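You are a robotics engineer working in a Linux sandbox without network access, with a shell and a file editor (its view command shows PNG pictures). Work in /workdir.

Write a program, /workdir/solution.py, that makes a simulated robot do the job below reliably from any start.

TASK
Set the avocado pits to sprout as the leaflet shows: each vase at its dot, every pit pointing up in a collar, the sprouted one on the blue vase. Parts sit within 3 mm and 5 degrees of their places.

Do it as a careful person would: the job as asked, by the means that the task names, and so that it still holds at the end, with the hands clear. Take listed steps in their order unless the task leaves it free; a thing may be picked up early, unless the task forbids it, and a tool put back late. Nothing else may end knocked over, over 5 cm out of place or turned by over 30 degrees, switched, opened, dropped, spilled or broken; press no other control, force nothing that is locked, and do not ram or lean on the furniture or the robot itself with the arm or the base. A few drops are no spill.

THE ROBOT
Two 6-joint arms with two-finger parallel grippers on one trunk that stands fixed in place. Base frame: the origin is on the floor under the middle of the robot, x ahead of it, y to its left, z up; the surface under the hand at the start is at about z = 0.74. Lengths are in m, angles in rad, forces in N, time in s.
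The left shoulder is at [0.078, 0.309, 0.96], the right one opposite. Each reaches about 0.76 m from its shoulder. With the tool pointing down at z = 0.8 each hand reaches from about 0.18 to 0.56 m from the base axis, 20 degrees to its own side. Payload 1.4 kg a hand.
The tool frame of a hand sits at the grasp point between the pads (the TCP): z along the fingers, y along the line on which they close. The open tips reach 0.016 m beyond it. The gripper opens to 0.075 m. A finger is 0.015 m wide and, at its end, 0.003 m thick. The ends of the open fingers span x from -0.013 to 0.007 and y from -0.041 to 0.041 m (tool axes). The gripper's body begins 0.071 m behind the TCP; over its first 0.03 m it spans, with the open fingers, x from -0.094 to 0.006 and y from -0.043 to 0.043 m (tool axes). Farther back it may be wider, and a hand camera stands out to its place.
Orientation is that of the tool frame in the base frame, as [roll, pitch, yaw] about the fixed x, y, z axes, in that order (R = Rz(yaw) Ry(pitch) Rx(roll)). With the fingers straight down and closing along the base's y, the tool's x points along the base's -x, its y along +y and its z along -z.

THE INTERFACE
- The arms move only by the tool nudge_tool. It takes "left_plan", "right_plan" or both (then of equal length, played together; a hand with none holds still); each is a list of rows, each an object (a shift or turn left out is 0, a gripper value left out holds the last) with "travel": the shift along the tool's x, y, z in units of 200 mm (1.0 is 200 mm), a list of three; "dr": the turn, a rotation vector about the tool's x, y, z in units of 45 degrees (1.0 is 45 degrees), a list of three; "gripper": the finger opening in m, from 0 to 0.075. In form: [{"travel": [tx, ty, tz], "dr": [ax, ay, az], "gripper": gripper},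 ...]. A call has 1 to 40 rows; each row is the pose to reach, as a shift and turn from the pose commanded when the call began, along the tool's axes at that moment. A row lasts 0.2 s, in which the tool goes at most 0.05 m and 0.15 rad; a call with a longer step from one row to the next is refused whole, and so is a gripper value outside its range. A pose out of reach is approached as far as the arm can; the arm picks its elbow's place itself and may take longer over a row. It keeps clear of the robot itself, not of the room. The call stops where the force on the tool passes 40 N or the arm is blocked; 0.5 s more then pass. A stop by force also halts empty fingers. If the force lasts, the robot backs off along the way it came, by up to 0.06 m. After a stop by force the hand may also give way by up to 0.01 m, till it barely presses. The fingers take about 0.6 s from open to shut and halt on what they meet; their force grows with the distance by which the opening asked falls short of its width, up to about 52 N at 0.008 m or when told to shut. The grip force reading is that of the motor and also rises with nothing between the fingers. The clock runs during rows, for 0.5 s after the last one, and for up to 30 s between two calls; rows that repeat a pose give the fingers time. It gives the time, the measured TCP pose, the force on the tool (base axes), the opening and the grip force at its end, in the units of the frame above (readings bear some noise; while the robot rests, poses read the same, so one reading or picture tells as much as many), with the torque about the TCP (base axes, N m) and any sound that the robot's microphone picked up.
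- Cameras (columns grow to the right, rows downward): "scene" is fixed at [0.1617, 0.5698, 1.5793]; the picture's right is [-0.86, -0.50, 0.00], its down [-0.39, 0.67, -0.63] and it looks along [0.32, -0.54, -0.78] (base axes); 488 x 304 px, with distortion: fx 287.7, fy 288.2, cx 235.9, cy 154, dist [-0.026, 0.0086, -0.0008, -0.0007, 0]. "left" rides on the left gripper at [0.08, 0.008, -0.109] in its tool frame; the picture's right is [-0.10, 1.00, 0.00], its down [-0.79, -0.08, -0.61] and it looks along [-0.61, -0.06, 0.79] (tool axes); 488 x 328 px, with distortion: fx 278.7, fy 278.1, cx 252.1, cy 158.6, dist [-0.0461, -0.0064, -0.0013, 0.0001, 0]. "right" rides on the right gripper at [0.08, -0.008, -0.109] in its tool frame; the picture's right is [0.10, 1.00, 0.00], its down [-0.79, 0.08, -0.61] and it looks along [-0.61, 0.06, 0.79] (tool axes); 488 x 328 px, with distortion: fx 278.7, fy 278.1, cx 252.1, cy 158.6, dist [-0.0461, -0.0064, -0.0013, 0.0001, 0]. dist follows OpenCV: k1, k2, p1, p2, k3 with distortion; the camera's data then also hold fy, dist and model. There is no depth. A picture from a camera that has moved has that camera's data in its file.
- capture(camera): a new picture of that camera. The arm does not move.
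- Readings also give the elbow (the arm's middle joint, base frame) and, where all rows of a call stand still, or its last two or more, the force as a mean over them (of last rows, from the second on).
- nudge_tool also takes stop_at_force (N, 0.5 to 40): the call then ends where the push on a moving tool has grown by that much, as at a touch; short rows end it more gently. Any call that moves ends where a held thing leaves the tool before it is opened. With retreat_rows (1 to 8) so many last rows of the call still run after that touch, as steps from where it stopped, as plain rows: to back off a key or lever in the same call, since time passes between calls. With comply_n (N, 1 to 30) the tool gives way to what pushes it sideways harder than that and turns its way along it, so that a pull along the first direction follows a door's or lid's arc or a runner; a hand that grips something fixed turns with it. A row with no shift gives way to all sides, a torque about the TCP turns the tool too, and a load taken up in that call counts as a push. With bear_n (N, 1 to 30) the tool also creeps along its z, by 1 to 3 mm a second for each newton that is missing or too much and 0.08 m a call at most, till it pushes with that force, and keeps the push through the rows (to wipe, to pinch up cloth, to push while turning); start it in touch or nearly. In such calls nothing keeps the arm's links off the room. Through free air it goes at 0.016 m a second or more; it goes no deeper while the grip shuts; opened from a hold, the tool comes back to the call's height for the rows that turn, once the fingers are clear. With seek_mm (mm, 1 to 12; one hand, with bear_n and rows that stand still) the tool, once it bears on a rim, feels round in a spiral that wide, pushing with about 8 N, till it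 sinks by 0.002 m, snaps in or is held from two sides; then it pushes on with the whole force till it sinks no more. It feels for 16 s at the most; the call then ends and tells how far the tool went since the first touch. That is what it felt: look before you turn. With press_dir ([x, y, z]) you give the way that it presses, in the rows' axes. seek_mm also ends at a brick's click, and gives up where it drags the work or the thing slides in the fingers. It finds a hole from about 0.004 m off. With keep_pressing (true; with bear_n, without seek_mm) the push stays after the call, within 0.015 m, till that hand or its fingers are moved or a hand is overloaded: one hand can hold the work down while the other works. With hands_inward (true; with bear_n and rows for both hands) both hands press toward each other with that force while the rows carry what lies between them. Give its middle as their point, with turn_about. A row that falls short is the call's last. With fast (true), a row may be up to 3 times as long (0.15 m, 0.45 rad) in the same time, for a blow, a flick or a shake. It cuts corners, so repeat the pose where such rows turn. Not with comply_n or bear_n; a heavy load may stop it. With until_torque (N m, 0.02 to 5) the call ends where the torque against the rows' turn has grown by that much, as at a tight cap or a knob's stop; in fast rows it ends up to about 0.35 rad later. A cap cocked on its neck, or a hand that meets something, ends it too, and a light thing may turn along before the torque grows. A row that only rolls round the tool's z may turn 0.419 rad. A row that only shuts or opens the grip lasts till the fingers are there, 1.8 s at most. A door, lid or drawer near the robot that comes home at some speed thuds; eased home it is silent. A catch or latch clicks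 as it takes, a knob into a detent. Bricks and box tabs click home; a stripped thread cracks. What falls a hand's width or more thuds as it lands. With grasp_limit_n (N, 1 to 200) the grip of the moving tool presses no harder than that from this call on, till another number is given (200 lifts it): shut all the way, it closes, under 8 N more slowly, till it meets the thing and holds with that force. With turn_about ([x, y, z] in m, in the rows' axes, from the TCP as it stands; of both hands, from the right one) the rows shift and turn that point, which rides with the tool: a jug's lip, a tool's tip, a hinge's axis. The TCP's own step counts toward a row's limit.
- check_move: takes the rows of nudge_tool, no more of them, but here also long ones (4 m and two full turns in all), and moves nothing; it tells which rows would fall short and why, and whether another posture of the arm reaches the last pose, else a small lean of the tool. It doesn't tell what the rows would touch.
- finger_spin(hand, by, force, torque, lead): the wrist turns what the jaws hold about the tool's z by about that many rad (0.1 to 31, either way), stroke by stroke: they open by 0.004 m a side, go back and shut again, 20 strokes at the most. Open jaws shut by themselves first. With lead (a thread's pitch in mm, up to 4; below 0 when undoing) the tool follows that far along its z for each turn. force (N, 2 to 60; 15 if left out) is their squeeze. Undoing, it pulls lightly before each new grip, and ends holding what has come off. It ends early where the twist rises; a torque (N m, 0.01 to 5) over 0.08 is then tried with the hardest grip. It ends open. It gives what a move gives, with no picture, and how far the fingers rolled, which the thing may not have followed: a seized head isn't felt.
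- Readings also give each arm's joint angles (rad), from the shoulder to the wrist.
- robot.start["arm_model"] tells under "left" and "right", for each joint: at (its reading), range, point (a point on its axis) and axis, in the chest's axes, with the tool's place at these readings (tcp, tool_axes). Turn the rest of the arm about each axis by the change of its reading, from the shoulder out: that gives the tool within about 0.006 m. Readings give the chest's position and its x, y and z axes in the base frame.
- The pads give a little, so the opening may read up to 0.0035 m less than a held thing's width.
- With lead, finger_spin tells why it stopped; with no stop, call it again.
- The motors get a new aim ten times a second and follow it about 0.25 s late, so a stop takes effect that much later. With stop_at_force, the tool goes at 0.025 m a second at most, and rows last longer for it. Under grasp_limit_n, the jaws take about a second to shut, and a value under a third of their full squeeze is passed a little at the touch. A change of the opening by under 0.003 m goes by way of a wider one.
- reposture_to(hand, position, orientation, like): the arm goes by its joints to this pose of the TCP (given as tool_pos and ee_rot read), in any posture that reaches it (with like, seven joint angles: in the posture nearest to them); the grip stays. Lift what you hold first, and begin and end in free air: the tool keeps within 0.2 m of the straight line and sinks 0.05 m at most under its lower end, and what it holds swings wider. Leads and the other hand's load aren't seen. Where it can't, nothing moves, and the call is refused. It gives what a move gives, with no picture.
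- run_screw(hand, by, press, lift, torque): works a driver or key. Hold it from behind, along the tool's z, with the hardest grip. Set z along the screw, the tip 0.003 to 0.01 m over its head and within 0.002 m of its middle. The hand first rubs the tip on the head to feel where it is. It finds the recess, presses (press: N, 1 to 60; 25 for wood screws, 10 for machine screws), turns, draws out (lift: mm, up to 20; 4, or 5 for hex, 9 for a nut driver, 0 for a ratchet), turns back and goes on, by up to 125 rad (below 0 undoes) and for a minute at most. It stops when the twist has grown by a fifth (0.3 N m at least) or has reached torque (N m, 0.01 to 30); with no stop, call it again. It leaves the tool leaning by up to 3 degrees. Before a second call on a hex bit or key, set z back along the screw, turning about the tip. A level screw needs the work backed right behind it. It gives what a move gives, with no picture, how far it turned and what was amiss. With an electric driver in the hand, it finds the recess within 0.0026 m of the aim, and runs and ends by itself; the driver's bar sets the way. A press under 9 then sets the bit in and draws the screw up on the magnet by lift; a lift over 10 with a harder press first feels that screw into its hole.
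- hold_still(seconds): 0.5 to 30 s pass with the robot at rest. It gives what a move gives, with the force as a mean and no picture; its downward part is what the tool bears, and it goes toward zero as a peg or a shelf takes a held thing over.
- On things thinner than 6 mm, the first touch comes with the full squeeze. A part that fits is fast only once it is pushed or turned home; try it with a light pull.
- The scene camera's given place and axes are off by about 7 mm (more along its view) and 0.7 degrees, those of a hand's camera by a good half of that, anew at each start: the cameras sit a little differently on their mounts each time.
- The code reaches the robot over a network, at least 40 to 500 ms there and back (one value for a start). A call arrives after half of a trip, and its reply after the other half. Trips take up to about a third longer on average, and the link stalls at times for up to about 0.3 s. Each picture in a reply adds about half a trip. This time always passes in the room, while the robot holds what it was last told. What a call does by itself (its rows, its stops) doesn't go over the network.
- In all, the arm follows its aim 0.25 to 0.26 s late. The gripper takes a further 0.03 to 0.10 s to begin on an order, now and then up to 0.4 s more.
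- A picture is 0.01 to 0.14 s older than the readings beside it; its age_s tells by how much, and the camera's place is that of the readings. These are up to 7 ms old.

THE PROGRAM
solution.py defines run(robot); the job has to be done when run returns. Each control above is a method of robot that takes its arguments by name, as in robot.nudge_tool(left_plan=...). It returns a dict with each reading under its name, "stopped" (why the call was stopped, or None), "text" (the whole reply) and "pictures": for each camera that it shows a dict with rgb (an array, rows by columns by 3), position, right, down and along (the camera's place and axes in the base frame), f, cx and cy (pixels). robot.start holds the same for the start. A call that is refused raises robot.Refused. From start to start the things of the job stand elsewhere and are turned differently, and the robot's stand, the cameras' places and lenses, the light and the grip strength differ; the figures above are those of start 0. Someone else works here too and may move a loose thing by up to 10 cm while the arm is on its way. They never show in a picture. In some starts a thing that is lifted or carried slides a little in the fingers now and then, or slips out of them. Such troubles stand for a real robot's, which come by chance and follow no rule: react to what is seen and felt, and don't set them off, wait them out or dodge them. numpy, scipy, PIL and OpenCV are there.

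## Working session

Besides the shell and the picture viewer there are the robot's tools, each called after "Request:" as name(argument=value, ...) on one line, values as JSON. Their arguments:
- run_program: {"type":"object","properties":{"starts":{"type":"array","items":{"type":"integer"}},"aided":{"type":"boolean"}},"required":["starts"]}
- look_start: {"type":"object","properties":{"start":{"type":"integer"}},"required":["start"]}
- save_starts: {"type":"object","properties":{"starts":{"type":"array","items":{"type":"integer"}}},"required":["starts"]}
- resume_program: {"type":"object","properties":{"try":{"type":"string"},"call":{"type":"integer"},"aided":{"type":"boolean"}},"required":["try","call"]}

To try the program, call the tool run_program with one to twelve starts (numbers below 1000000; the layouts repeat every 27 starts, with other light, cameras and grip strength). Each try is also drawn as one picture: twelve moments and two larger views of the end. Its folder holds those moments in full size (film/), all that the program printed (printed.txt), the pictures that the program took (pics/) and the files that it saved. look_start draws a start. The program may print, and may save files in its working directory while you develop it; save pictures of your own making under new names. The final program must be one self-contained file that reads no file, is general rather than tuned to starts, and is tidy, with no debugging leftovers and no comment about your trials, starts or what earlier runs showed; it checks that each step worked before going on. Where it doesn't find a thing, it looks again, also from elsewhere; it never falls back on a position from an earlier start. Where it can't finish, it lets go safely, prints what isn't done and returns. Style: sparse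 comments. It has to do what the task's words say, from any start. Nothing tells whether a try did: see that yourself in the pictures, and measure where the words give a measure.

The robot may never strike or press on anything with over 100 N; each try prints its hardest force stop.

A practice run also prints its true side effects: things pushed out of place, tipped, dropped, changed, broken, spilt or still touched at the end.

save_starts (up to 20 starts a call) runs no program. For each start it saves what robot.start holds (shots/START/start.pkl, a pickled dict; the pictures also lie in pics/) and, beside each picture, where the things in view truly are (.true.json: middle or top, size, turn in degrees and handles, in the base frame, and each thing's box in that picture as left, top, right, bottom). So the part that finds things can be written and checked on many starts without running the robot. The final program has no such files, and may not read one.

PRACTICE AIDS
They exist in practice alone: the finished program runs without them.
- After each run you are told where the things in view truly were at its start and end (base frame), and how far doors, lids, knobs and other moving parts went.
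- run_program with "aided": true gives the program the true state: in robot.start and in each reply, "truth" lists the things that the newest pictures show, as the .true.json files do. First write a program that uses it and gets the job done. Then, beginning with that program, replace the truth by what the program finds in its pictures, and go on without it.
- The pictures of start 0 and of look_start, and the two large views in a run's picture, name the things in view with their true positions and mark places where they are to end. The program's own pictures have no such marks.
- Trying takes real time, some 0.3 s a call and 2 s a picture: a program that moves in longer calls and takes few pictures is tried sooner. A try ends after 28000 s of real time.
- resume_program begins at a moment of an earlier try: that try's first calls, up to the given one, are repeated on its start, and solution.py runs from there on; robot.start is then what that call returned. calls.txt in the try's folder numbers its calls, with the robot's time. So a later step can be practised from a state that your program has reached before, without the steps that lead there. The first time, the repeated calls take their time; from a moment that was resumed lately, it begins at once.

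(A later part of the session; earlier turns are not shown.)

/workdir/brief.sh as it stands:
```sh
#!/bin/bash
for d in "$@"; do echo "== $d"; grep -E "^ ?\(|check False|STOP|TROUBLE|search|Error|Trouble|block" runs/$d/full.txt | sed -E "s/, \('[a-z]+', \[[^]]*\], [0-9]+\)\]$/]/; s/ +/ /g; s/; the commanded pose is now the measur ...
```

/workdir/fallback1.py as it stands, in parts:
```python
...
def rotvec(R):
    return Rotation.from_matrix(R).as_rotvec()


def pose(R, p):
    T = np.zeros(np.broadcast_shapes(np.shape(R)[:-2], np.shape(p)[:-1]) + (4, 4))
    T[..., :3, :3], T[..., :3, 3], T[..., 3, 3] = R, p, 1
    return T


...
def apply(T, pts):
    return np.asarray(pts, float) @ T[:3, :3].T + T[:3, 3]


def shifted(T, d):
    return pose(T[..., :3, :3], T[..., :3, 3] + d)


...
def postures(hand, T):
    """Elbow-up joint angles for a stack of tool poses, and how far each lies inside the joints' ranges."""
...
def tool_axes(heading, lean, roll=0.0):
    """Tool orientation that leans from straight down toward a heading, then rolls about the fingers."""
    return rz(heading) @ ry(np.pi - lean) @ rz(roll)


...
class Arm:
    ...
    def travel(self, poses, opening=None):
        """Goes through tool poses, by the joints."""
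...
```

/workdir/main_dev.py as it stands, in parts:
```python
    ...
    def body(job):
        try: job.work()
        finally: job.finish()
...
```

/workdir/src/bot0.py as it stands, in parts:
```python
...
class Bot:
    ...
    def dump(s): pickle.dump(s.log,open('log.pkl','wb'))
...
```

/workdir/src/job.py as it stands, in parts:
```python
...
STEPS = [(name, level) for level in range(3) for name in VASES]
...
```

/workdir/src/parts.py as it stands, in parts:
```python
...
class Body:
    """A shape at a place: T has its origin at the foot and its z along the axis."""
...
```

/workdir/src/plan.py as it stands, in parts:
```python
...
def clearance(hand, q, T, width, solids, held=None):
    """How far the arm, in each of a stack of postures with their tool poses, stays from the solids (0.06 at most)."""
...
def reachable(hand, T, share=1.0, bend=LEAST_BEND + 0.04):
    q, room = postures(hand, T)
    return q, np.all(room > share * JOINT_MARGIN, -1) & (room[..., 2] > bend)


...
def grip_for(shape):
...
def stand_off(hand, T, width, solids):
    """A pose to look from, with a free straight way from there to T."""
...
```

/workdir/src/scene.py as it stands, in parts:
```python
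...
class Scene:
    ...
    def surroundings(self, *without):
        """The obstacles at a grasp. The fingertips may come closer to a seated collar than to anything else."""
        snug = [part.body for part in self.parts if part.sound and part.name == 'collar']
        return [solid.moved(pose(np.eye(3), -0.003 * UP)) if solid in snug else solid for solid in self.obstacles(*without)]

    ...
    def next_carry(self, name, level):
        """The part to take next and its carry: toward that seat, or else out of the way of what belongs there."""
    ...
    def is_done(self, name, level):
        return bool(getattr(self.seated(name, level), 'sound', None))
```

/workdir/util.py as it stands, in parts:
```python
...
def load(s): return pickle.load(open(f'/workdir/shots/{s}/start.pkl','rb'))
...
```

```bash
cd /workdir; cat src/vision.py; cat src/kin.py
```

```text
import cv2
from scipy.ndimage import gaussian_filter1d
from kin import *

RNG = np.random.default_rng(0)


def ramp(v, zero, one):
    return np.clip((v - zero) / (one - zero), 0, 1)


# By the logarithms of red over green, of green over blue, and of the brightness.
TINTS = {
    'slate': lambda a, b, light: ramp(a + b, 0.55, 0.35) * ramp(light, 0.6, 0.42),
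    'stone': lambda a, b, light: ramp(light, 0.3, 0.55) * ramp(a + b, 0.12, 0.2) * ramp(a + b, 0.58, 0.46),
    'orange': lambda a, b, light: ramp(a, 0.34, 0.5),
    'green': lambda a, b, light: ramp(b - 2.2 * a, 0.18, 0.36) * ramp(b, 0.08, 0.2) * ramp(light, 0.7, 0.5),
    'blue': lambda a, b, light: ramp(0.4 * np.clip(a, 0, 0.15) - b, 0.04, 0.15),
    'collar': lambda a, b, light: ramp(light, 0.15, 0.4) * ramp(b, 0.22, 0.12),
    'pit': lambda a, b, light: ramp(a, 0.27, 0.37) * ramp(1.9 * a - b, 0.05, 0.15) * ramp(a, 0.6, 0.5),
}


def twist(x, centre=(0, 0, 0)):
    """The rigid motion that turns by x[:3] about a centre and shifts by x[3:]."""
    R = rot(x[:3])
    return pose(R, centre - R @ centre + x[3:])


def camera_pose(pic):
    u, _, vt = np.linalg.svd(np.array([pic['right'], pic['down'], pic['along']], float).T)
    return pose(u @ vt, pic['position'])


class View:
    """A picture with its camera's pose, and the depth of the gripper where that hides the scene."""

    def __init__(self, pic, C):
        self.C = C
        self.focal = np.array([pic['f'], pic.get('fy', pic['f'])])
        self.middle = np.array([pic['cx'], pic['cy']])
        self.dist = np.array(pic.get('dist', np.zeros(5)), float)
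        self.rgb = cv2.GaussianBlur(np.asarray(pic['rgb'], np.float32), (0, 0), 0.7)
        self.size = np.array(self.rgb.shape[1::-1])
        self.near = np.full(self.rgb.shape[:2], np.inf, np.float32)
        self.slate, self.tints = np.array([90.0, 87.0, 77.0]), {}

    def local_to_pixel(self, X):
        xy = X[..., :2] / np.maximum(X[..., 2:], 1e-3)
        x, y = xy[..., 0], xy[..., 1]
        k1, k2, p1, p2, _ = self.dist
        r = np.minimum(x * x + y * y, 2.0)
        d = 1 + k1 * r + k2 * r * r
        bent = [x * d + 2 * p1 * x * y + p2 * (r + 2 * x * x), y * d + p1 * (r + 2 * y * y) + 2 * p2 * x * y]
        return np.stack(bent, -1) * self.focal + self.middle

    def local(self, P):
        return (np.asarray(P) - self.C[:3, 3]) @ self.C[:3, :3]

    def project(self, P):
        return self.local_to_pixel(self.local(P))

    def ray(self, uv):
        X = np.append((np.asarray(uv) - self.middle) / self.focal, 1.0)
        for _ in range(4):
            X[:2] += (uv - self.local_to_pixel(X)) / self.focal
        return unit(self.C[:3, :3] @ X)

    def sample(self, image, uv):
        uv = np.asarray(uv, np.float32)
        flat = uv.ndim == 2
        out = cv2.remap(image, uv[:, None] if flat else uv, None, cv2.INTER_LINEAR, borderMode=cv2.BORDER_REPLICATE)
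        return out[:, 0] if flat else out

    def shows(self, P, border=2):
        X = self.local(P)
        uv = self.local_to_pixel(X)
        inside = (X[..., 2] > 0.03) & np.all((uv >= border) & (uv <= self.size - 1 - border), -1)
        ij = np.clip(np.round(uv), 0, self.size - 1).astype(int)
        return inside & (X[..., 2] < self.near[ij[..., 1], ij[..., 0]])

    def colour(self, name):
        """How much each pixel looks like a part, judged against the colour of the slate board."""
        if name not in self.tints:
            red, light, blue = np.moveaxis(np.log((self.rgb + 3) / (self.slate + 3)), 2, 0)
            self.tints[name] = TINTS[name](red - light, light - blue, light).astype(np.float32)
        return self.tints[name]

    def balance(self, slate):
        self.slate, self.tints = slate, {}

    def hide(self, X):
        """Marks the surface through these points, given in the camera's frame, as hiding what is behind it."""
        ij = np.round(self.local_to_pixel(X)).astype(int)
        ok = (X[:, 2] > 0.02) & np.all((ij >= 0) & (ij < self.size), 1)
        self.near[:] = np.inf
        np.minimum.at(self.near, (ij[ok, 1], ij[ok, 0]), X[ok, 2])
        self.near = cv2.erode(self.near, np.ones((7, 7), np.uint8))


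class Edges:
    """Points on a model's edges, each with the line across which its edge is sought in a view.

    P are the points, tangent the edges' directions. shade is +1 where the picture should get brighter toward
    `outward`, -1 where darker and 0 where unknown; tint weighs a colour map that should end at the edge;
    blur is over 1 for edges that are less sure than most.
    """

    def __init__(self, view, P, tangent, outward, shade=0.0, tint=0.0, colour=None, blur=1.0):
        keep = view.shows(P)
        self.view, self.colour, self.P = view, colour, P[keep]
        self.shade = np.broadcast_to(shade, len(P))[keep]
        self.tint = np.broadcast_to(tint, len(P))[keep]
        self.blur = np.broadcast_to(blur, len(P))[keep]
        self.uv = view.project(self.P)
        flow = np.stack([view.project(self.P + 1e-5 * e) - self.uv for e in np.eye(3)], -1) / 1e-5
        along = unit(np.einsum('nij,nj->ni', flow, tangent[keep]))
        normal = np.stack([-along[:, 1], along[:, 0]], 1)
        pull = np.einsum('ni,nij->nj', normal, flow)
        sign = np.where(np.sum(pull * outward[keep], 1) < 0, -1.0, 1.0)[:, None]
        self.along, self.normal, self.pull = along, normal * sign, pull * sign
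        self.J = None

    def moved_about(self, centre):
        """Pixels that each edge moves for a twist about the centre."""
        return np.hstack([np.cross(self.P - centre, self.pull), self.pull])

    def profiles(self, offsets):
        """Edge contrast, and the merit of an edge, at each offset along each line."""
        def read(image, across, aside=0.0):
            at = self.uv[:, None] + (offsets + across)[:, None] * self.normal[:, None] + aside * self.along[:, None]
            return self.view.sample(image, at)

        a, b, c, d = [read(self.view.rgb, i, j) for i in (-0.7, 0.7) for j in (-0.7, 0.7)]
        step, skew = (c + d - a - b) / 2, (b + d - a - c) / 2
        contrast = np.linalg.norm(step, axis=2)
        light = np.linalg.norm(a + b + c + d, axis=2) / 4 + 40
        merit = np.maximum(contrast - np.linalg.norm(skew, axis=2) - 1, 0) / light
        merit = merit ** 2 / (merit ** 2 + 0.04 ** 2) * (1 + np.minimum(merit, 0.3)) / 1.3
        merit[step.sum(2) * self.shade[:, None] < 0] = 0
        if self.colour is not None:
            drop = read(self.colour, -2.0) - read(self.colour, 2.5)
            merit *= np.clip(1 + self.tint[:, None] * (drop - 0.3), 0, 1.5)
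        return contrast, merit


def coarse_search(edges, cov, gap):
    """The step, within the Gaussian (gap, cov), that lays the edges best on the picture's."""
    J = np.vstack([e.J for e in edges])
    L = np.linalg.cholesky(cov)
    _, strength, basis = np.linalg.svd(J @ L / np.sqrt(len(J)), full_matrices=False)
    L = L @ basis[strength > 0.25].T
    A, start = J @ L, J @ gap
    spread = np.sqrt(np.mean(np.sum(A * A, 1)))
    if spread < 0.7:
        return gap
    reach = int(min(3.5 * spread + 4, 60))
    table = np.vstack([e.profiles(np.arange(-reach, reach + 1.0))[1] for e in edges])
    table -= np.median(table, axis=1, keepdims=True)
    sharpness = np.concatenate([1 / e.blur for e in edges])
    table *= (sharpness / sharpness.mean())[:, None]
    rows = np.arange(len(J)) * table.shape[1]
    mean, root = np.zeros(A.shape[1]), 1.3 * np.eye(A.shape[1])
    for _ in range(9):
        blur = max(0.25 * np.sqrt(np.mean(np.sum((A @ root) ** 2, 1))), 0.7)
        soft = gaussian_filter1d(table, blur, axis=1, mode='constant').ravel() * np.sqrt(blur)
        Z = mean + RNG.standard_normal((1200, len(mean))) @ root.T
        at = np.clip(Z @ A.T + start + reach + 0.5, 0, 2 * reach).astype(int)
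        score = soft[at + rows].mean(1) - 0.002 * np.sum(Z * Z, 1)
        best = Z[np.argsort(-score)[:50]]
        mean = best[:25].mean(0)
        root = np.linalg.cholesky(1.3 * np.cov(best.T).reshape(len(mean), -1) + 1e-9 * np.eye(len(mean)))
    return gap + L @ mean


def nearest_edges(e, window):
    """For each line the offset of the best edge near it, and that edge's merit."""
    offsets = np.arange(-2 * window - 0.5, 2 * window + 0.6, 0.5)
    contrast, merit = e.profiles(offsets)
    before, here, after = contrast[:, :-2], contrast[:, 1:-1], contrast[:, 2:]
    merit = merit[:, 1:-1] * ((here >= before) & (here > after))
    k = np.argmax(merit * np.exp(-0.5 * (offsets[1:-1] / window) ** 2), 1)
    pick = np.arange(len(k)), k
    shift = 0.25 * (before[pick] - after[pick]) / np.minimum(before[pick] - 2 * here[pick] + after[pick], -1e-6)
    return offsets[k + 1] + np.clip(shift, -0.5, 0.5), np.minimum(merit[pick], 1)


class Fit:
    """Fits the parameters x of a model, known as a Gaussian, to pictures. model(x) gives a list of Edges."""

    def __init__(self, model, prior, cov, search=True):
        self.x, self.cov, self.support, self.count = prior.copy(), cov, 0.0, 0
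        info = np.linalg.inv(cov)
        for stage, window in enumerate([None, 2.5, 1.5, 1.0, 1.0][0 if search else 1:]):
            edges = [e for e in model(self.x) if len(e.P)]
            self.count = sum(len(e.P) for e in edges)
            if self.count < 12:
                self.support = 0.0
                return
            if window is None:
                self.x = self.x + coarse_search(edges, cov, prior - self.x)
                continue
            J = np.vstack([e.J for e in edges])
            offset, merit = np.hstack([nearest_edges(e, window) for e in edges])
            blur, step = np.concatenate([e.blur for e in edges]), np.zeros(len(prior))
            for _ in range(4):
                miss = offset - J @ step
                weight = merit / (1 + (miss / (0.45 * window * blur)) ** 2) ** 2 / 0.6 ** 2 / blur ** 3.5
                H = info + J.T @ (J * weight[:, None])
                step = np.linalg.solve(H, J.T @ (weight * offset) + info @ (prior - self.x))
            self.x, self.cov = self.x + step, np.linalg.inv(H)
            agree = np.minimum(merit / 0.5, 1) * np.exp(-0.5 * ((offset - J @ step) / 0.7) ** 2 / blur)
            self.support = float(agree.mean())
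            self.edges, self.agree, self.miss = edges, agree, offset - J @ step


def polyline(points, spacing):
    """Points and tangents along a chain of straight pieces."""
    P, tangent = [], []
    for a, b in zip(np.asarray(points, float)[:-1], np.asarray(points, float)[1:]):
        n = max(int(round(np.linalg.norm(b - a) / spacing)), 1)
        P.append(a + (b - a) * (np.arange(n)[:, None] + 0.5) / n)
        tangent.append(np.tile(unit(b - a), (n, 1)))
    return np.vstack(P), np.vstack(tangent)


def circle(n):
    """Radial and tangent directions round the z axis."""
    a = (np.arange(n) + 0.5) * 2 * np.pi / n
    return np.c_[np.cos(a), np.sin(a), 0 * a], np.c_[-np.sin(a), np.cos(a), 0 * a]


def fit_solid(solid, views, sd, others=(), frame=np.eye(3)):
    """Fits a solid's pose. sd holds the expected turns about, and shifts along, the frame's axes."""
    centre, n = solid.centre, len(views)
    to_world = np.kron(np.eye(2), frame)

    def model(x):
        out = []
        for k, view in enumerate(views):
            own, swell = slice(6 + 4 * k, 9 + 4 * k), 9 + 4 * k
            e = solid.moved(shifted(twist(to_world @ x[:6], centre), x[own])).edges(view, others)
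            e.J = np.zeros((len(e.P), len(x)))
            e.J[:, :6], e.J[:, own], e.J[:, swell] = e.moved_about(centre) @ to_world, e.pull, e.blur > 1
            e.uv = e.uv + x[swell] * e.J[:, swell, None] * e.normal
            out.append(e)
        return out

    # Several views never agree exactly, so each may shift a little by itself, and its blurred edges may swell.
    spread = np.append(sd, np.tile([0.0006 if n > 1 else 1e-5] * 3 + [0.7], n))
    fit = Fit(model, np.zeros(len(spread)), np.diag(spread ** 2))
    fit.solid = solid.moved(twist(to_world @ fit.x[:6], centre))
    return fit
from functools import partial
import numpy as np
from scipy.spatial.transform import Rotation

HANDS = ('left', 'right')
SIDE = {'left': 1.0, 'right': -1.0}
UP = np.array([0.0, 0.0, 1.0])
WRIST_TO_TCP = np.array([0.044, 0.0, 0.1663])
UPPER, FORE, FORE_BEND, LINK = 0.264, np.hypot(0.06, 0.245), np.arctan2(0.06, 0.245), 0.074
# The arm sways when its elbow is straighter than this.
LEAST_BEND = 0.24
Q_LOW = np.array([-2.5, -1.5, FORE_BEND, -1.536, -1.536, -2.059])
Q_HIGH = np.array([2.5, 2.05, 3.05, 1.536, 1.536, 2.059])


def unit(v):
    v = np.asarray(v, float)
    return v / (np.linalg.norm(v, axis=-1, keepdims=True) + 1e-12)


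def rot(v):
    return Rotation.from_rotvec(np.asarray(v, float)).as_matrix()


def rotvec(R):
    return Rotation.from_matrix(R).as_rotvec()


def pose(R, p):
    T = np.zeros(np.broadcast_shapes(np.shape(R)[:-2], np.shape(p)[:-1]) + (4, 4))
    T[..., :3, :3], T[..., :3, 3], T[..., 3, 3] = R, p, 1
    return T


def inv(T):
    return pose(T[:3, :3].T, -T[:3, :3].T @ T[:3, 3])


def apply(T, pts):
    return np.asarray(pts, float) @ T[:3, :3].T + T[:3, 3]


def shifted(T, d):
    return pose(T[..., :3, :3], T[..., :3, 3] + d)


def turn_about(k, a):
    i, j = (k + 1) % 3, (k + 2) % 3
    R = np.zeros(np.shape(a) + (3, 3))
    R[..., k, k], R[..., i, i], R[..., j, j], R[..., j, i], R[..., i, j] = 1, np.cos(a), np.cos(a), np.sin(a), -np.sin(a)
    return R


rx, ry, rz = [partial(turn_about, k) for k in range(3)]


def angle(a, b):
    return np.arctan2(np.linalg.norm(np.cross(a, b), axis=-1), np.sum(np.multiply(a, b), -1))


def between(A, B, n):
    """n poses on the straight way from A to B, ending at B."""
    t = np.arange(1, n + 1)[:, None] / n
    return pose(A[:3, :3] @ rot(t * rotvec(A[:3, :3].T @ B[:3, :3])), A[:3, 3] + t * (B[:3, 3] - A[:3, 3]))


def gap(A, B):
    """The shift and the turn from one pose to another."""
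    return np.linalg.norm(B[:3, 3] - A[:3, 3]), np.linalg.norm(rotvec(A[:3, :3].T @ B[:3, :3]))


def arm_base(hand):
    return np.array([0.06, 0.3 * SIDE[hand], 0.96])


def joints_of(hand, read):
    """The six joint angles in a convention that is the same for both arms."""
    s = -SIDE[hand]
    return np.array([s * read[0], read[1], read[3], read[4], s * (read[5] - np.pi / 2), s * read[6]])


def chain(hand, q):
    """Joint points, joint axes and the tool pose; q may be a stack of postures."""
    q0, q1, q2, q3, q4, q5 = np.moveaxis(q, -1, 0)
    R0 = rz(q0)
    base = arm_base(hand) + 0 * R0[..., 0]
    shoulder = base + 0.02 * R0[..., 0]
    elbow = shoulder + R0 @ ry(q1) @ [0, 0, UPPER]
    knuckle = elbow + R0 @ ry(q1 + q2) @ [-0.06, 0, 0.245]
    R4 = R0 @ ry(q1 + q2 + q3)
    wrist = knuckle + R4[..., 2] * LINK
    R = R4 @ rx(q4) @ rz(q5)
    points = np.stack([base, shoulder, elbow, knuckle, wrist, wrist], -2)
    axes = np.stack([R0[..., 2], R0[..., 1], R0[..., 1], R0[..., 1], R4[..., 0], R[..., 2]], -2)
    return points, axes, pose(R, wrist + R @ WRIST_TO_TCP)


def fk(hand, q):
    return chain(hand, q)[2]


def postures(hand, T):
    """Elbow-up joint angles for a stack of tool poses, and how far each lies inside the joints' ranges."""
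    R = T[..., :3, :3]
    x, y, z = np.moveaxis(T[..., :3, 3] - R @ WRIST_TO_TCP - arm_base(hand), -1, 0)
    q0 = np.arctan2(y, x)
    M = rz(-q0) @ R
    q4 = -np.arcsin(np.clip(M[..., 1, 2], -1, 1))
    pitch = np.arctan2(M[..., 0, 2], M[..., 2, 2]) % (2 * np.pi)
    q5 = np.arctan2(M[..., 1, 0], M[..., 1, 1])
    r, z = np.hypot(x, y) - 0.02 - LINK * np.sin(pitch), z - LINK * np.cos(pitch)
    c = np.clip((r * r + z * z - UPPER ** 2 - FORE ** 2) / (2 * UPPER * FORE), -1, 1)
    bend = np.arccos(c)
    q1 = np.arctan2(r, z) - np.arctan2(FORE * np.sin(bend), UPPER + FORE * c)
    q2 = bend + FORE_BEND
    q = np.stack([q0, q1, q2, pitch - q1 - q2, q4, q5], -1)
    return q, np.minimum(q - Q_LOW, Q_HIGH - q)


def ik(hand, T):
    q, room = postures(hand, T)
    return q if room.min() > 1e-6 else None


def tool_axes(heading, lean, roll=0.0):
    """Tool orientation that leans from straight down toward a heading, then rolls about the fingers."""
    return rz(heading) @ ry(np.pi - lean) @ rz(roll)
```

```bash
cd /workdir; cat src/find.py; cat t15.py t8.py judge.py main_dev.py; ls runs | tail -20
```

```text
from scipy.ndimage import maximum_filter
from calib import *
from parts import *


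def ground_grid(x, y, step, z):
    X, Y = np.meshgrid(np.arange(*x, step), np.arange(*y, step), indexing='ij')
    return np.stack([X, Y, np.full_like(X, z)], -1)


def best_places(field, grid, stencil, yaws, count):
    """Where and at which yaw a stencil, a function of its own x and y, matches a top-down map best."""
    step = grid[1, 0, 0] - grid[0, 0, 0]
    u = np.arange(-round(0.4 / step), round(0.4 / step) + 1) * step
    U = np.stack([*np.meshgrid(u, u, indexing='ij'), np.zeros((len(u), len(u)))], -1)
    scores = np.array([cv2.filter2D(field.astype(np.float32), -1, stencil(*np.moveaxis(U @ rz(yaw), 2, 0)[:2])
                                    .astype(np.float32), borderType=cv2.BORDER_CONSTANT) for yaw in yaws])
    peaks = np.argwhere(scores == maximum_filter(scores, 9))
    peaks = peaks[np.argsort(-scores[tuple(peaks.T)])[:count]]
    return [np.array([*grid[i, j, :2], yaws[k]]) for k, i, j in peaks]


def rectangle_stencil(size, band):
    def stencil(x, y):
        out = np.maximum(np.abs(x) - size[0] / 2, np.abs(y) - size[1] / 2)
        return 1.0 * ((out < 0) & (out > -band)) - 1.0 * ((out >= 0) & (out < band))
    return stencil


def top_down(views, grid, name):
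    """For each point how much the views show it in a colour, from -1 to 1; 0 where none shows it."""
    seen = [view.shows(grid) for view in views]
    values = [(2 * view.sample(view.colour(name), view.project(grid)) - 1) * mask for view, mask in zip(views, seen)]
    return np.sum(values, 0) / np.maximum(np.sum(seen, 0), 1)


def board_places(views, count):
    grid = ground_grid((0.15, 0.95), (-0.65, 0.75), 0.005, BOARD_Z)
    yaws = np.radians(np.arange(70, 111, 2))
    return best_places(top_down(views, grid, 'slate'), grid, rectangle_stencil(BOARD_SIZE, 0.04), yaws, count)


def block_places(views, count):
    def stencil(x, y):
        hole = np.hypot(x - SOCKET_PITCH * np.clip(np.round(x / SOCKET_PITCH), -1, 1), y) < SOCKET_RADIUS
        return np.where(hole, -0.3, rectangle_stencil(BLOCK_SIZE, 0.02)(x, y))

    grid = ground_grid((0.25, 0.9), (-0.5, 0.6), 0.004, BLOCK_Z)
    field = top_down(views, grid, 'stone') + 0.6
    return best_places(field * (field != 0.6), grid, stencil, np.radians(np.arange(40, 141, 2.5)), count)


def slate_colour(views, board):
    P = apply(board.T, ground_grid((-0.29, 0.29), (-0.11, 0.11), 0.01, BOARD_SIZE[2] / 2).reshape(-1, 3))
    rgb = np.vstack([view.sample(view.rgb, view.project(P))[view.shows(P)] for view in views])
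    dull = rgb[(np.log((rgb[:, 0] + 3) / (rgb[:, 2] + 3)) < 0.45) & (rgb[:, 1] < 150)]
    return np.median(dull, 0) if len(dull) else views[0].slate


def find_leaflet(views, board, others):
    fits = []
    for across in (-0.08, -0.04, 0.0, 0.04, 0.08, 0.12):
        for back in (0.185, 0.21):
            x, y, _ = apply(board.T, [across, -back, 0])
            guess = Leaflet.at([x, y, np.arctan2(board.T[1, 0], board.T[0, 0])])
            fits.append(fit_solid(guess, views, [0.003, 0.003, 0.05, 0.008, 0.015, 0.001], others))
    return max(fits, key=lambda fit: fit.support)


def best_views(body, views, others, count):
    """The views that show a body largest and from the most different sides."""
    worth = {view: body.showing(view, others)[0] ** 2 / np.linalg.norm(view.C[:3, 3] - body.centre) for view in views}
    chosen = []
    while len(chosen) < count and worth and max(worth.values()) > 0.3:
        chosen.append(max(worth, key=worth.get))
        del worth[chosen[-1]]
        for view in worth:
            worth[view] *= ramp(angle(view.C[:3, 3] - body.centre, chosen[-1].C[:3, 3] - body.centre), -0.5, 0.5)
    return chosen


def judge(fit, views, others):
    """Adds to a body's fit its merit, which takes edges and colour together."""
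    share, fill = np.array([fit.solid.showing(view, others) for view in views]).T
    fit.fill = float(share @ fill / max(share.sum(), 0.3))
    fit.merit = fit.support * float(ramp(fit.fill, 0.0, 0.28 if fit.solid.shape.kind == 'collar' else 0.4))
    return fit


def resting(shape, axis, xy, ground):
    """The shape with its middle over xy and its lowest point on the ground."""
    R = upright(np.asarray(axis, float))
    foot = np.append(xy, 0) - R[:, 2] * shape.height / 2
    return Body(shape, pose(R, [foot[0], foot[1], ground - (shape.skin @ R[2]).min()]))


def colour_peaks(shape, views, grid, leaflet, count):
    """The places on a grid of ground points where the views agree on the shape's colour."""
    votes = []
    for height in {0.02, max(0.02, shape.height / 2)}:
        P = grid + height * UP
        seen = [view.shows(P, 4) & ~leaflet.crossed(view.C[:3, 3], P) for view in views]
        hits = [view.sample(cv2.GaussianBlur(view.colour(shape.tint), (0, 0), 3), view.project(P)) * mask
                for view, mask in zip(views, seen)]
        votes.append(cv2.GaussianBlur(np.sum(hits, 0) / (np.sum(seen, 0) + 0.7), (0, 0), 2))
    vote = np.max(votes, 0)
    peaks = np.argwhere((vote == maximum_filter(vote, 11)) & (vote > 0.12))
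    return [grid[i, j] for i, j in peaks[np.argsort(-vote[tuple(peaks.T)])[:count]]]


def attitudes(shape):
    tilts = {'vase': [(90, 12), (50, 8)], 'collar': [(28, 6), (55, 8), (180, 1), (155, 5)], 'pit': [(95, 8), (45, 5)]}
    return [rz(2 * np.pi * k / n) @ ry(np.radians(tilt)) @ UP for tilt, n in tilts[shape.kind] for k in range(n)]


def leafiness(body, views):
    """How green the place is where a sprouted pit has its leaves."""
    P = apply(body.T, np.mgrid[-12:13:2, -12:13:2, 72:87:2].reshape(3, -1).T / 1000)
    scores = []
    for view in views:
        seen = view.shows(P)
        if seen.mean() > 0.8:
            scores.append(np.percentile(view.sample(view.colour('green'), view.project(P[seen])), 95))
    return float(np.mean(scores)) if scores else 0.0
import sys,pickle,re,numpy as np
sys.path.insert(0,'/workdir/src')
from job import *
np.set_printoptions(precision=1,suppress=True,linewidth=200)
H=dict(orange=.07,green=.09,blue=.11)
D=[]
for d in sys.argv[1:]:
    L,shots,cal=pickle.load(open(f'{d}/log.pkl','rb')); out=[]; lastpick=None
    for i,l in enumerate(L):
        if l['tag'].startswith('track') and l['tag'][6:] in H and L[min(i+1,len(L)-1)]['tag']=='in hand': lastpick=i; name=l['tag'][6:]; n=0
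        if l['tag']=='under' and lastpick and L[i-1]['tag']=='in hand' and abs(l['T'][2,3]-.767)<.004:
            n+=1
            if n!=3: continue
            tr={t['name'].split()[0]:t for t in l['truth'] if 'centre' in t}
            if name not in tr or 'stone' not in tr: continue
            v=Body(SHAPES[name],L[i-1]['T']); b=tr['stone']; a=np.radians(b['yaw'])
            ah=unit((v.centre-l['C'][:3,3])*[1,1,0]); F=np.array([ah,np.cross(UP,ah),UP])
            socks=[np.array(b['centre'])+k*.095*np.array([np.cos(a),np.sin(a),0]) for k in(-1,0,1)]
            ts=min(socks,key=lambda s:np.linalg.norm((s-v.centre)[:2])); es=min([apply(l['T'],[k*.095,0,0]) for k in(-1,0,1)],key=lambda s:np.linalg.norm((s-v.centre)[:2]))
            ev=F@(v.centre-tr[name]['centre'])*1e3; eb=F@(es-ts)*1e3
            p=L[lastpick]; tp=[t for t in p['truth'] if t['name'].startswith(name)][0]; vp=Body(SHAPES[name],p['T']); ah=unit((vp.centre-p['C'][:3,3])*[1,1,0]); F=np.array([ah,np.cross(UP,ah),UP])
            v0=Body(SHAPES[name],L[lastpick-1]['T'])
            print(d[5:],i,name[0],l['hand'][0],'far',F@(v0.centre-tp['centre'])*1e3,'pick',F@(vp.centre-tp['centre'])*1e3,'vase',ev,'block',eb,'diff %.1f %.1f'%tuple((ev-eb)[:2]))
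            D.append((ev-eb)[:2])
print(np.mean(D,0),np.std(D,0))
from util import *
from job import *
import time
MOUTH={(0,'blue'):90,(6,'blue'):90,(7,'blue'):90,(8,'blue'):90,(3,'orange'):90,(19,'orange'):90,(3,'blue'):0,(15,'blue'):0,(24,'blue'):0,(26,'blue'):0,(20,'green'):180,(25,'green'):180,(16,'blue'):0}
def build(s):
    T=truth(s); get=lambda w:[t for t in T if w in t['name']]
    b=(get('board') or [dict(centre=np.array(get('sprouted')[0]['centre'])-[.081,-.21,0],yaw=-90)])[0]; sc=Scene(Board.at([*b['centre'][:2],np.radians(b['yaw']%180)]))
    k=get('block')[0]; sc.block=Block.at([*k['centre'][:2],np.radians(k['yaw']%180)]); sc.order=1 if k['yaw']<0 else -1
    x,y,_=apply(sc.board.T,[.0,-.18,0]); sc.leaflet=Leaflet.at([x,y,np.pi/2])
    l=get('leaflet') or ({7:[.814,.068,-90],15:[.809,.015,-92],24:[.802,-.015,-86]}.get(s) and [dict(centre={7:[.814,.068],15:[.809,.015],24:[.802,-.015]}[s],yaw={7:-90,15:-92,24:-86}[s])])
    l=[t for t in l or [] if 'sprouter' in t.get('name','sprouter')]
    if l: a=np.radians(l[0]['yaw']%180); sc.leaflet=Leaflet.at([l[0]['centre'][0]-.097*np.sin(a),l[0]['centre'][1]+.097*np.cos(a),a])
    pools={n:get(w) for n,w in dict(orange='orange',green='green',blue='blue',collar='collar',pit='plain',sprout='sprouted').items()}
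    for p in sc.parts:
        t=pools[p.name].pop(); ax=rz(np.radians(MOUTH.get((s,p.name),180)))@ry(np.radians(t['tilt']*(t['tilt']>2)))@UP
        p.body=Body(p.shape,pose(upright(ax),np.array(t['centre'])-ax*(.0425 if p.name=='sprout' else p.shape.height/2)))
    sc.note_stands(); return sc
def displace(sc,p,rng):
    for _ in range(100):
        a=rng.uniform(0,6.28); d=rng.uniform(.04,.1); c=p.body.centre+d*np.array([np.cos(a),np.sin(a),0]); g=sc.ground(c)
        if g[2]>BOARD_Z or sc.ground(c+.03*circle(8)[0])[:,2].ptp()>0 if hasattr(np.ndarray,'ptp') and 0 else (g[2]>BOARD_Z or np.ptp(sc.ground(c+.024*circle(8)[0])[:,2])>0): continue
        b=resting(p.shape,p.body.axis if p.shape.kind=='vase' else UP,c[:2],g[2]); P=apply(b.T,b.shape.skin)
        if min(t.distance(P).min() for t in sc.things(p,sc.board))>.005: p.body=b; return
def simulate(s,rng=None):
    sc=build(s); out=[]; w=Watch.__new__(Watch); w.scene=sc
    if rng:
        for p in sc.parts[:6]:
            if rng.random()<.4: displace(sc,p,rng)
    for step in STEPS:
        for n in range(6):
            plan=sc.next_carry(*step)
            if not plan: return out+['FAIL%s'%(step,),str([p.body.centre for p in sc.candidates(*step)])],sc
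            p,c=plan; direct=np.allclose(c.landing.T,sc.seat(*step)); held=p.body.moved(inv(c.pick)); g=grip_for(p.shape)
            away=stand_off(c.hand,c.pick,g.opening,sc.surroundings()); r1=route(c.hand,w.park(c.hand),away,g.opening,w.obstacles(c.hand))
            p.body=None; cost,T=set_down(c.hand,held,c.landing,sc.surroundings()); r2=route(c.hand,shifted(c.pick,LIFT*UP),shifted(T,.03*UP),.05,w.obstacles(c.hand),held)
            p.body=c.landing; p.sound=direct
            if not direct or c.cost>4 or not r1 or not r2 or cost==np.inf: out.append('%s%d:%s%s%s %.1f%s'%(step[0][0],step[1],p.name[0],c.hand[0].upper(),'' if direct else '>%d'%np.degrees(c.landing.tilt),c.cost,'' if r1 and r2 and cost<np.inf else ' NOROUTE%d%d'%(bool(r1),bool(r2))))
            if direct: break
        else: return out+['LOOP'],sc
    return out,sc
if __name__=='__main__':
    seed=int(sys.argv[1])
    for s in (map(int,sys.argv[2:]) if sys.argv[2:] else range(27)):
        t=time.time(); print(s,' | '.join(simulate(s,np.random.default_rng(seed*100+s) if seed else None)[0]),'%.0fs'%(time.time()-t),flush=True)
import sys,pickle,numpy as np
sys.path.insert(0,'/workdir/src')
from job import *
for d in sys.argv[1:]:
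    L,shots,cal=pickle.load(open(f'runs/{d}/log.pkl','rb')); T=shots[-1]['truth'] or []
    for s in shots[::-1][:3]:
        T=T+[t for t in s['truth'] or [] if not any(u['name']==t['name'] and np.allclose(u.get('centre',0),t.get('centre',0),atol=.01) for u in T)]
    b=[t for t in T if 'block' in t['name']]
    if not b: print(d,'no block'); continue
    b=b[0]; a=np.radians(b['yaw']); out=[]
    for k,n in zip((-1,0,1),VASES):
        c=np.array(b['centre'][:2])+k*.095*np.array([np.cos(a),np.sin(a)])
        st=sorted([t for t in T if 'centre' in t and any(w in t['name'] for w in ('sprouting','collar','pit')) and np.linalg.norm(t['centre'][:2]-c)<.02],key=lambda t:t['centre'][2])
        out.append(n[0]+': '+' '.join('%s%.0fmm/%d°'%(t['name'][0],np.linalg.norm(t['centre'][:2]-c)*1e3,t.get('tilt',0)) for t in st))
    print(d,' | '.join(out))
import sys
sys.path.insert(0,'/workdir/src')
from dev import *
def run(robot):
    def body(job):
        try: job.work()
        finally: job.finish()
    dev_run(robot,body)
027_start1
027_start2
027_start4
027_start7
028_start10
028_start11
028_start12
028_start13
028_start14
028_start3
028_start8
028_start9
029_start15
029_start17
029_start18
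029_start21
029_start22
029_start23
029_start25
029_start26
```

```bash
cd /workdir; ./brief.sh 029_start18 | head -40; ./brief.sh 029_start25 | head -70
```

```text
== 029_start18
 (orange, 0) orange left 0.3 h 0.037 lean 35 t 88
 (green, 0) green left 0.3 h 0.057 lean 40 t 148
 (blue, 0) blue left 0.3 h 0.077 lean 45 t 246
 (orange, 1) collar left 0.1 h 0.021 lean 25 t 310
 (green, 1) collar right 0.2 h 0.021 lean 45 t 360
 STOP fell short [0.1 0.6 1.1] 0.0715 t angles: [1.187, 0.663, 0.0, 1.618, 0.188, 2.007, 0.592]
 TROUBLE the right arm found no free way
 (green, 1) collar right 0.2 h 0.021 lean 45 t 420
 STOP fell short [ 0.4 -0.5 1.6] 0.0718 nt angles: [1.187, 0.644, 0.0, 1.649, 0.166, 2.002, 0.586]
 TROUBLE the right arm found no free way
 (green, 1) collar right 0.2 h 0.021 lean 45 t 483
 STOP fell short [-0.7 -1.2 0.2] 0.0724 t angles: [1.192, 0.661, 0.0, 1.621, 0.183, 2.014, 0.597]
 TROUBLE the right arm found no free way
 (green, 1) collar right 0.2 h 0.021 lean 45 t 545
 STOP fell short [0.4 0.3 0.9] 0.0721 nt angles: [1.185, 0.653, 0.0, 1.642, 0.171, 2.004, 0.586]
 TROUBLE the right arm found no free way
 (green, 1) collar right 0.2 h 0.021 lean 45 t 608
 STOP fell short [0.4 1. 0.2] 0.072 oint angles: [1.187, 0.651, 0.0, 1.641, 0.168, 2.0, 0.59]
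 TROUBLE the right arm found no free way
 (green, 1) collar right 0.2 h 0.021 lean 45 t 670
 STOP fell short [-0.5 0.7 1.2] 0.0718 int angles: [1.183, 0.658, 0.0, 1.63, 0.178, 2.002, 0.586]
 TROUBLE the right arm found no free way
 (green, 1) collar right 0.2 h 0.021 lean 45 t 733
 STOP fell short [0.3 0.6 0.5] 0.072 nt angles: [1.185, 0.658, 0.0, 1.628, 0.18, 2.007, 0.595]
 TROUBLE the right arm found no free way
 (green, 1) collar right 0.2 h 0.021 lean 45 t 796
 STOP fell short [-0.2 0.3 1. ] 0.0718 nt angles: [1.187, 0.648, 0.0, 1.646, 0.162, 2.007, 0.588]
 TROUBLE the right arm found no free way
 (green, 1) collar right 0.2 h 0.021 lean 45 t 859
 STOP fell short [ 0.6 -1.3 1.1] 0.0714 t angles: [1.187, 0.665, 0.0, 1.613, 0.195, 2.009, 0.595]
 TROUBLE the right arm found no free way
 (green, 1) collar right 0.2 h 0.021 lean 45 t 921
 STOP fell short [-0.5 0.4 0.5] 0.0716 nt angles: [1.187, 0.653, 0.0, 1.634, 0.18, 2.002, 0.588]
 TROUBLE the right arm found no free way
 (green, 1) collar right 0.2 h 0.021 lean 45 t 983
 STOP fell short [0.2 0.1 0.9] 0.0723 t angles: [1.182, 0.651, 0.0, 1.642, 0.162, 2.005, 0.588]
 TROUBLE the right arm found no free way
 (green, 1) collar right 0.2 h 0.021 lean 45 t 1045
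 STOP fell short [0.9 0.5 0.2] 0.0715 t angles: [1.192, 0.658, 0.0, 1.628, 0.178, 2.011, 0.592]
== 029_start25
 (orange, 0) orange left 0.3 h 0.037 lean 40 t 119
 (green, 0) green left 4.9 h 0.057 lean 15 stopover t 170
 (green, 0) green left 0.7 h 0.057 lean 37 t 210
 (green, 0) green left 0.6 h 0.057 lean 33 t 222
 (blue, 0) blue left 0.3 h 0.077 lean 40 t 268
 (blue, 0) blue left 0.3 h 0.077 lean 40 t 384
 (blue, 0) blue left 0.3 h 0.077 lean 40 t 494
 (blue, 0) blue left 0.3 h 0.077 lean 40 t 603
 (blue, 0) blue left 0.3 h 0.077 lean 40 t 708
 (orange, 1) collar left 0.1 h 0.021 lean 25 t 755
 (green, 1) collar left 0.1 h 0.021 lean 40 t 797
 (blue, 1) collar right 0.2 h 0.021 lean 35 t 845
 (orange, 2) pit left 1.0 h 0.021 lean 45 t 898
[241] STOP row 19 (left hand): the held thing left the tool [-2.8 1.6 -1.5] 0.0158 
 TROUBLE the left arm found no free way
 (orange, 2) pit right 5.0 h 0.021 lean 15 stopover t 985
 (orange, 2) pit left 1.0 h 0.021 lean 45 t 1034
 (green, 2) pit right 9.6 h 0.021 lean 49 stopover t 1106
 (green, 2) pit left 9.1 h 0.021 lean 15 stopover t 1167
 (green, 2) pit left 9.1 h 0.021 lean 13 stopover t 1226
 (green, 2) pit left 9.1 h 0.021 lean 14 stopover t 1285
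 (green, 2) pit left 9.1 h 0.021 lean 14 stopover t 1338
 (green, 2) pit left 9.1 h 0.021 lean 14 stopover t 1390
 (green, 2) pit left 9.1 h 0.021 lean 14 stopover t 1443
 (green, 2) pit left 9.1 h 0.021 lean 14 stopover t 1494
 (green, 2) pit left 9.1 h 0.021 lean 14 stopover t 1547
 (green, 2) pit left 9.1 h 0.021 lean 14 stopover t 1603
 (green, 2) pit left 9.1 h 0.021 lean 14 stopover t 1662
 (green, 2) pit left 9.1 h 0.021 lean 14 stopover t 1721
 (green, 2) pit left 9.1 h 0.021 lean 14 stopover t 1772
 (green, 2) pit left 9.1 h 0.021 lean 13 stopover t 1826
 raise Trouble(a part could not be seated)
watch.Trouble: a part could not be seated
```

```bash
cd /workdir; cat > t24.py <<'E'
import sys,pickle
sys.path.insert(0,'/workdir/src')
from job import *
np.set_printoptions(precision=3,suppress=True,linewidth=200)
sc=pickle.load(open('runs/029_start18/scene.pkl','rb'))
for p in sc.parts:
    print(p.name,p.body and (p.body.centre,np.degrees(p.body.tilt)),p.sound)
    if p.body: p.body=Body(SHAPES[p.name],p.body.T); p.shape=SHAPES[p.name]
for st in STEPS:
    if not sc.is_done(*st): break
print(st); p,c=sc.next_carry(*st); print(p.name,c.hand,c.cost,c.pick)
g=grip_for(p.shape); S=sc.surroundings()
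def cl(T):
    r=clearance(c.hand,postures(c.hand,T[None])[0],T[None],g.opening,S)[0]; return r.min(),r.argmin(),len(r)
print(cl(c.pick)); a=stand_off(c.hand,c.pick,g.opening,S); print(a,cl(a),postures(c.hand,a)[0])
E
python t24.py; grep -n "STOP" runs/029_start18/full.txt | head -3 | cut -c1-700
```

```text
orange (array([0.566, 0.139, 0.799]), np.float64(0.0)) True
green (array([0.565, 0.044, 0.809]), np.float64(0.0)) True
blue (array([ 0.564, -0.051,  0.819]), np.float64(0.0)) True
collar (array([0.564, 0.137, 0.835]), np.float64(0.36257028049586326)) True
collar (array([0.355, 0.181, 0.753]), np.float64(0.022205297847115463)) None
collar (array([ 0.365, -0.076,  0.759]), np.float64(50.34254041339717)) None
pit (array([ 0.532, -0.231,  0.781]), np.float64(0.2751093415805483)) None
pit (array([ 0.453, -0.165,  0.781]), np.float64(0.16259005480876734)) None
sprout (array([ 0.612, -0.166,  0.782]), np.float64(0.28699920507263504)) None
('green', 1)
collar right 0.20658997490425873 [[-0.612 -0.5    0.612  0.352]
 [-0.354  0.866  0.354  0.179]
 [-0.707  0.    -0.707  0.77 ]
 [ 0.     0.     0.     1.   ]]
(np.float64(0.008200323355926367), np.int64(72), 247)
[[-0.612 -0.5    0.612  0.315]
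 [-0.354  0.866  0.354  0.158]
 [-0.707  0.    -0.707  0.827]
 [ 0.     0.     0.     1.   ]] (np.float64(0.006123208710932679), np.int64(243), 247) [1.161 0.695 1.654 0.115 0.434 0.482]
191:    STOP fell short [0.1 0.6 1.1] 0.0715 t angles: [1.187, 0.663, 0.0, 1.618, 0.188, 2.007, 0.592]
208:    STOP fell short [ 0.4 -0.5  1.6] 0.0718 nt angles: [1.187, 0.644, 0.0, 1.649, 0.166, 2.002, 0.586]
225:    STOP fell short [-0.7 -1.2  0.2] 0.0724 t angles: [1.192, 0.661, 0.0, 1.621, 0.183, 2.014, 0.597]
```

```bash
cd /workdir; cat > solution.py <<'E'
import sys,pickle
sys.path.insert(0,'/workdir/src')
from job import *
def run(robot):
    out=[]; rng=np.random.default_rng(1)
    for hand in HANDS:
        a=Arm(robot,hand); a.errors*=0
        a.travel([pose(tool_axes(0.0,0.0),[.24,.42*SIDE[hand],1.02])])
    for hand in HANDS:
        a=Arm(robot,hand); a.errors*=0; a.aim=pose(tool_axes(0.0,0.0),[.24,.42*SIDE[hand],1.02]); a.q=postures(hand,a.aim)[0]
        a.travel([pose(tool_axes(-.6*SIDE[hand],0.4),[.42,.05*SIDE[hand],.92])])
        N=60000
        T=pose(tool_axes(rng.uniform(-1.8,1.8,N),rng.uniform(-.5,1.3,N),rng.uniform(-1,1,N)),rng.uniform([.18,-.45,.76],[.42,.45,.95],(N,3)))
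        q,ok=reachable(hand,T); T,q=T[ok],q[ok]
        R=np.array([clearance(hand,q,shifted(T,0),.07,[b]) for b in TRUNK]); tab=clearance(hand,q,T,.07,[])
        R=np.where(R<tab-1e-9,R,1); c=R.min((0,2))
        ks=np.flatnonzero((c>-.015)&(c<.045)&(tab.min(1)>0))[:250]
        for k in ks:
            D=inv(a.aim)@T[k]
            r=robot.check_move(**{hand+'_plan':[{'travel':(D[:3,3]/.2).tolist(),'dr':(rotvec(D[:3,:3])/(np.pi/4)).tolist()}]})
            out.append((hand,T[k],q[k],R[:,k],r['text']))
        a.travel([pose(tool_axes(0.0,0.0),[.24,.42*SIDE[hand],1.02])])
    pickle.dump(out,open('out.pkl','wb')); print(len(out),out[0][-1],out[1][-1])
E
```

```text
(no output)
```

Request:
run_program(starts=[18])

```text
start 18: the program ran to its end; ended at 234 s after 506 calls; force stops 0; side effects: none; picture: runs/030_start18/film.png
truly, at the start (base frame, m): stone vase block middle [0.555, 0.05, 0.767], turned -90.0 degrees; orange sprouting vase middle [0.51, 0.261, 0.787], turned -39.0 degrees; white pit collar middle [0.345, 0.186, 0.753], turned -145.0 degrees; plain avocado pit middle [0.445, -0.16, 0.781], turned -90.0 degrees; green sprouting vase middle [0.43, 0.206, 0.797], turned 153.0 degrees; white pit collar middle [0.411, 0.088, 0.765], turned 23.0 degrees; plain avocado pit middle [0.525, -0.225, 0.781], turned -90.0 degrees; blue sprouting vase middle [0.633, 0.371, 0.807], turned -64.0 degrees; white pit collar middle [0.356, -0.072, 0.759], turned 83.0 degrees; sprouted avocado pit middle [0.606, -0.16, 0.801], turned -90.0 degrees; red tape gun middle [0.374, 0.719, 0.769], turned 10.0 degrees
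truly, at the end (base frame, m): stone vase block middle [0.555, 0.05, 0.767], turned -90.0 degrees; orange sprouting vase middle [0.51, 0.261, 0.787], turned -39.0 degrees; white pit collar middle [0.345, 0.186, 0.753], turned -145.0 degrees; plain avocado pit middle [0.445, -0.16, 0.781], turned -90.0 degrees; green sprouting vase middle [0.43, 0.206, 0.797], turned 153.0 degrees; white pit collar middle [0.411, 0.088, 0.765], turned 23.0 degrees; plain avocado pit middle [0.525, -0.225, 0.781], turned -90.0 degrees; blue sprouting vase middle [0.633, 0.371, 0.807], turned -64.0 degrees; white pit collar middle [0.356, -0.072, 0.759], turned 83.0 degrees; red tape gun middle [0.374, 0.719, 0.769], turned 10.0 degrees
500 every row is in reach every row is in reach
```

```bash
cd /workdir; cat > t25.py <<'E'
import sys,pickle,collections
sys.path.insert(0,'/workdir/src')
from job import *
np.set_printoptions(precision=3,suppress=True,linewidth=200)
out=pickle.load(open('runs/030_start18/out.pkl','rb'))
import re
print(collections.Counter(re.sub(r'[\d.]+','#',o[-1])[:150] for o in out))
L=[]
for h,T,q,R,t in out:
    b,i=np.unravel_index(R.argmin(),R.shape); P=apply(T,BULK[-1,:3]*[1,SIDE[h],1]); L.append((R.min(),b,i,'body' in t,h,P))
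for b in range(4):
    for bad in (0,1):
        c=np.array(sorted(l[0] for l in L if l[1]==b and l[3]==bad)); print(b,bad,len(c),(c[:8]*1e3).round(),(c[-8:]*1e3).round())
for l in sorted([l for l in L if l[3]],key=lambda l:-l[0])[:30]: print('%.0f'%(l[0]*1e3),*l[1:])
E
python t25.py
```

```text
Counter({'every row is in reach': 448, "right hand would fall short: row # (row #: the arm would meet the robot's body; short by # m and # rad; no clear posture reaches the last pose from he": 34, "left hand would fall short: row # (row #: the arm would meet the robot's body; short by # m and # rad; no clear posture reaches the last pose from her": 17, "right hand would fall short: row # (row #: the arm would meet the robot's body; short by # m and # rad; another posture of the arm reaches the last po": 1})
0 0 287 [-12. -11.  -9.  -8.  -7.  -7.  -6.  -6.] [44. 44. 44. 44. 44. 45. 45. 45.]
0 1 39 [-15. -15. -15. -14. -14. -14. -14. -14.] [-7. -4. -3. -3.  1.  8.  9. 15.]
1 0 23 [-15. -10. -10.   0.   3.   3.   8.   9.] [24. 25. 26. 29. 35. 35. 37. 40.]
1 1 1 [-10.] [-10.]
2 0 77 [-12. -12. -11. -10. -10.  -5.  -3.  -3.] [42. 43. 43. 43. 44. 44. 44. 45.]
2 1 4 [-12.  -3.  36.  38.] [-12.  -3.  36.  38.]
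3 0 61 [-13. -12. -11.  -9.  -8.  -6.  -6.  -5.] [37. 38. 38. 40. 43. 44. 44. 45.]
3 1 8 [-10.  -7.   1.   9.  12.  13.  27.  28.] [-10.  -7.   1.   9.  12.  13.  27.  28.]
38 2 73 True left [0.174 0.534 0.834]
36 2 3 True left [0.19  0.358 0.944]
28 3 69 True right [ 0.108 -0.486  0.907]
27 3 139 True right [ 0.24 -0.37  0.98]
15 0 137 True left [0.204 0.389 0.944]
13 3 69 True right [ 0.155 -0.431  0.899]
12 3 137 True right [ 0.244 -0.347  0.965]
9 0 1 True right [ 0.175 -0.428  0.864]
9 3 139 True right [ 0.188 -0.289  0.931]
8 0 111 True left [0.194 0.411 0.921]
1 3 243 True right [ 0.091 -0.392  0.949]
1 0 6 True right [ 0.17  -0.4    0.939]
-3 2 69 True right [0.14  0.144 0.892]
-3 0 3 True right [ 0.23  -0.135  0.979]
-3 0 243 True right [0.069 0.03  0.875]
-4 0 76 True left [0.181 0.353 0.969]
-7 0 2 True right [0.282 0.017 0.872]
-7 0 49 True right [0.077 0.184 0.872]
-7 0 243 True right [ 0.12  -0.181  0.871]
-7 3 243 True right [ 0.091 -0.269  1.019]
-8 0 54 True right [ 0.236 -0.113  0.889]
-8 0 243 True right [ 0.129 -0.044  0.87 ]
-8 0 2 True left [0.148 0.129 1.015]
-8 0 113 True left [0.189 0.165 0.94 ]
-8 0 139 True left [0.187 0.088 0.886]
-9 0 113 True right [ 0.096 -0.041  0.926]
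-9 0 39 True right [ 0.304 -0.282  0.919]
-10 0 120 True left [0.221 0.334 0.976]
-10 0 243 True right [0.1   0.21  0.869]
-10 0 243 True right [ 0.173 -0.082  0.869]
```

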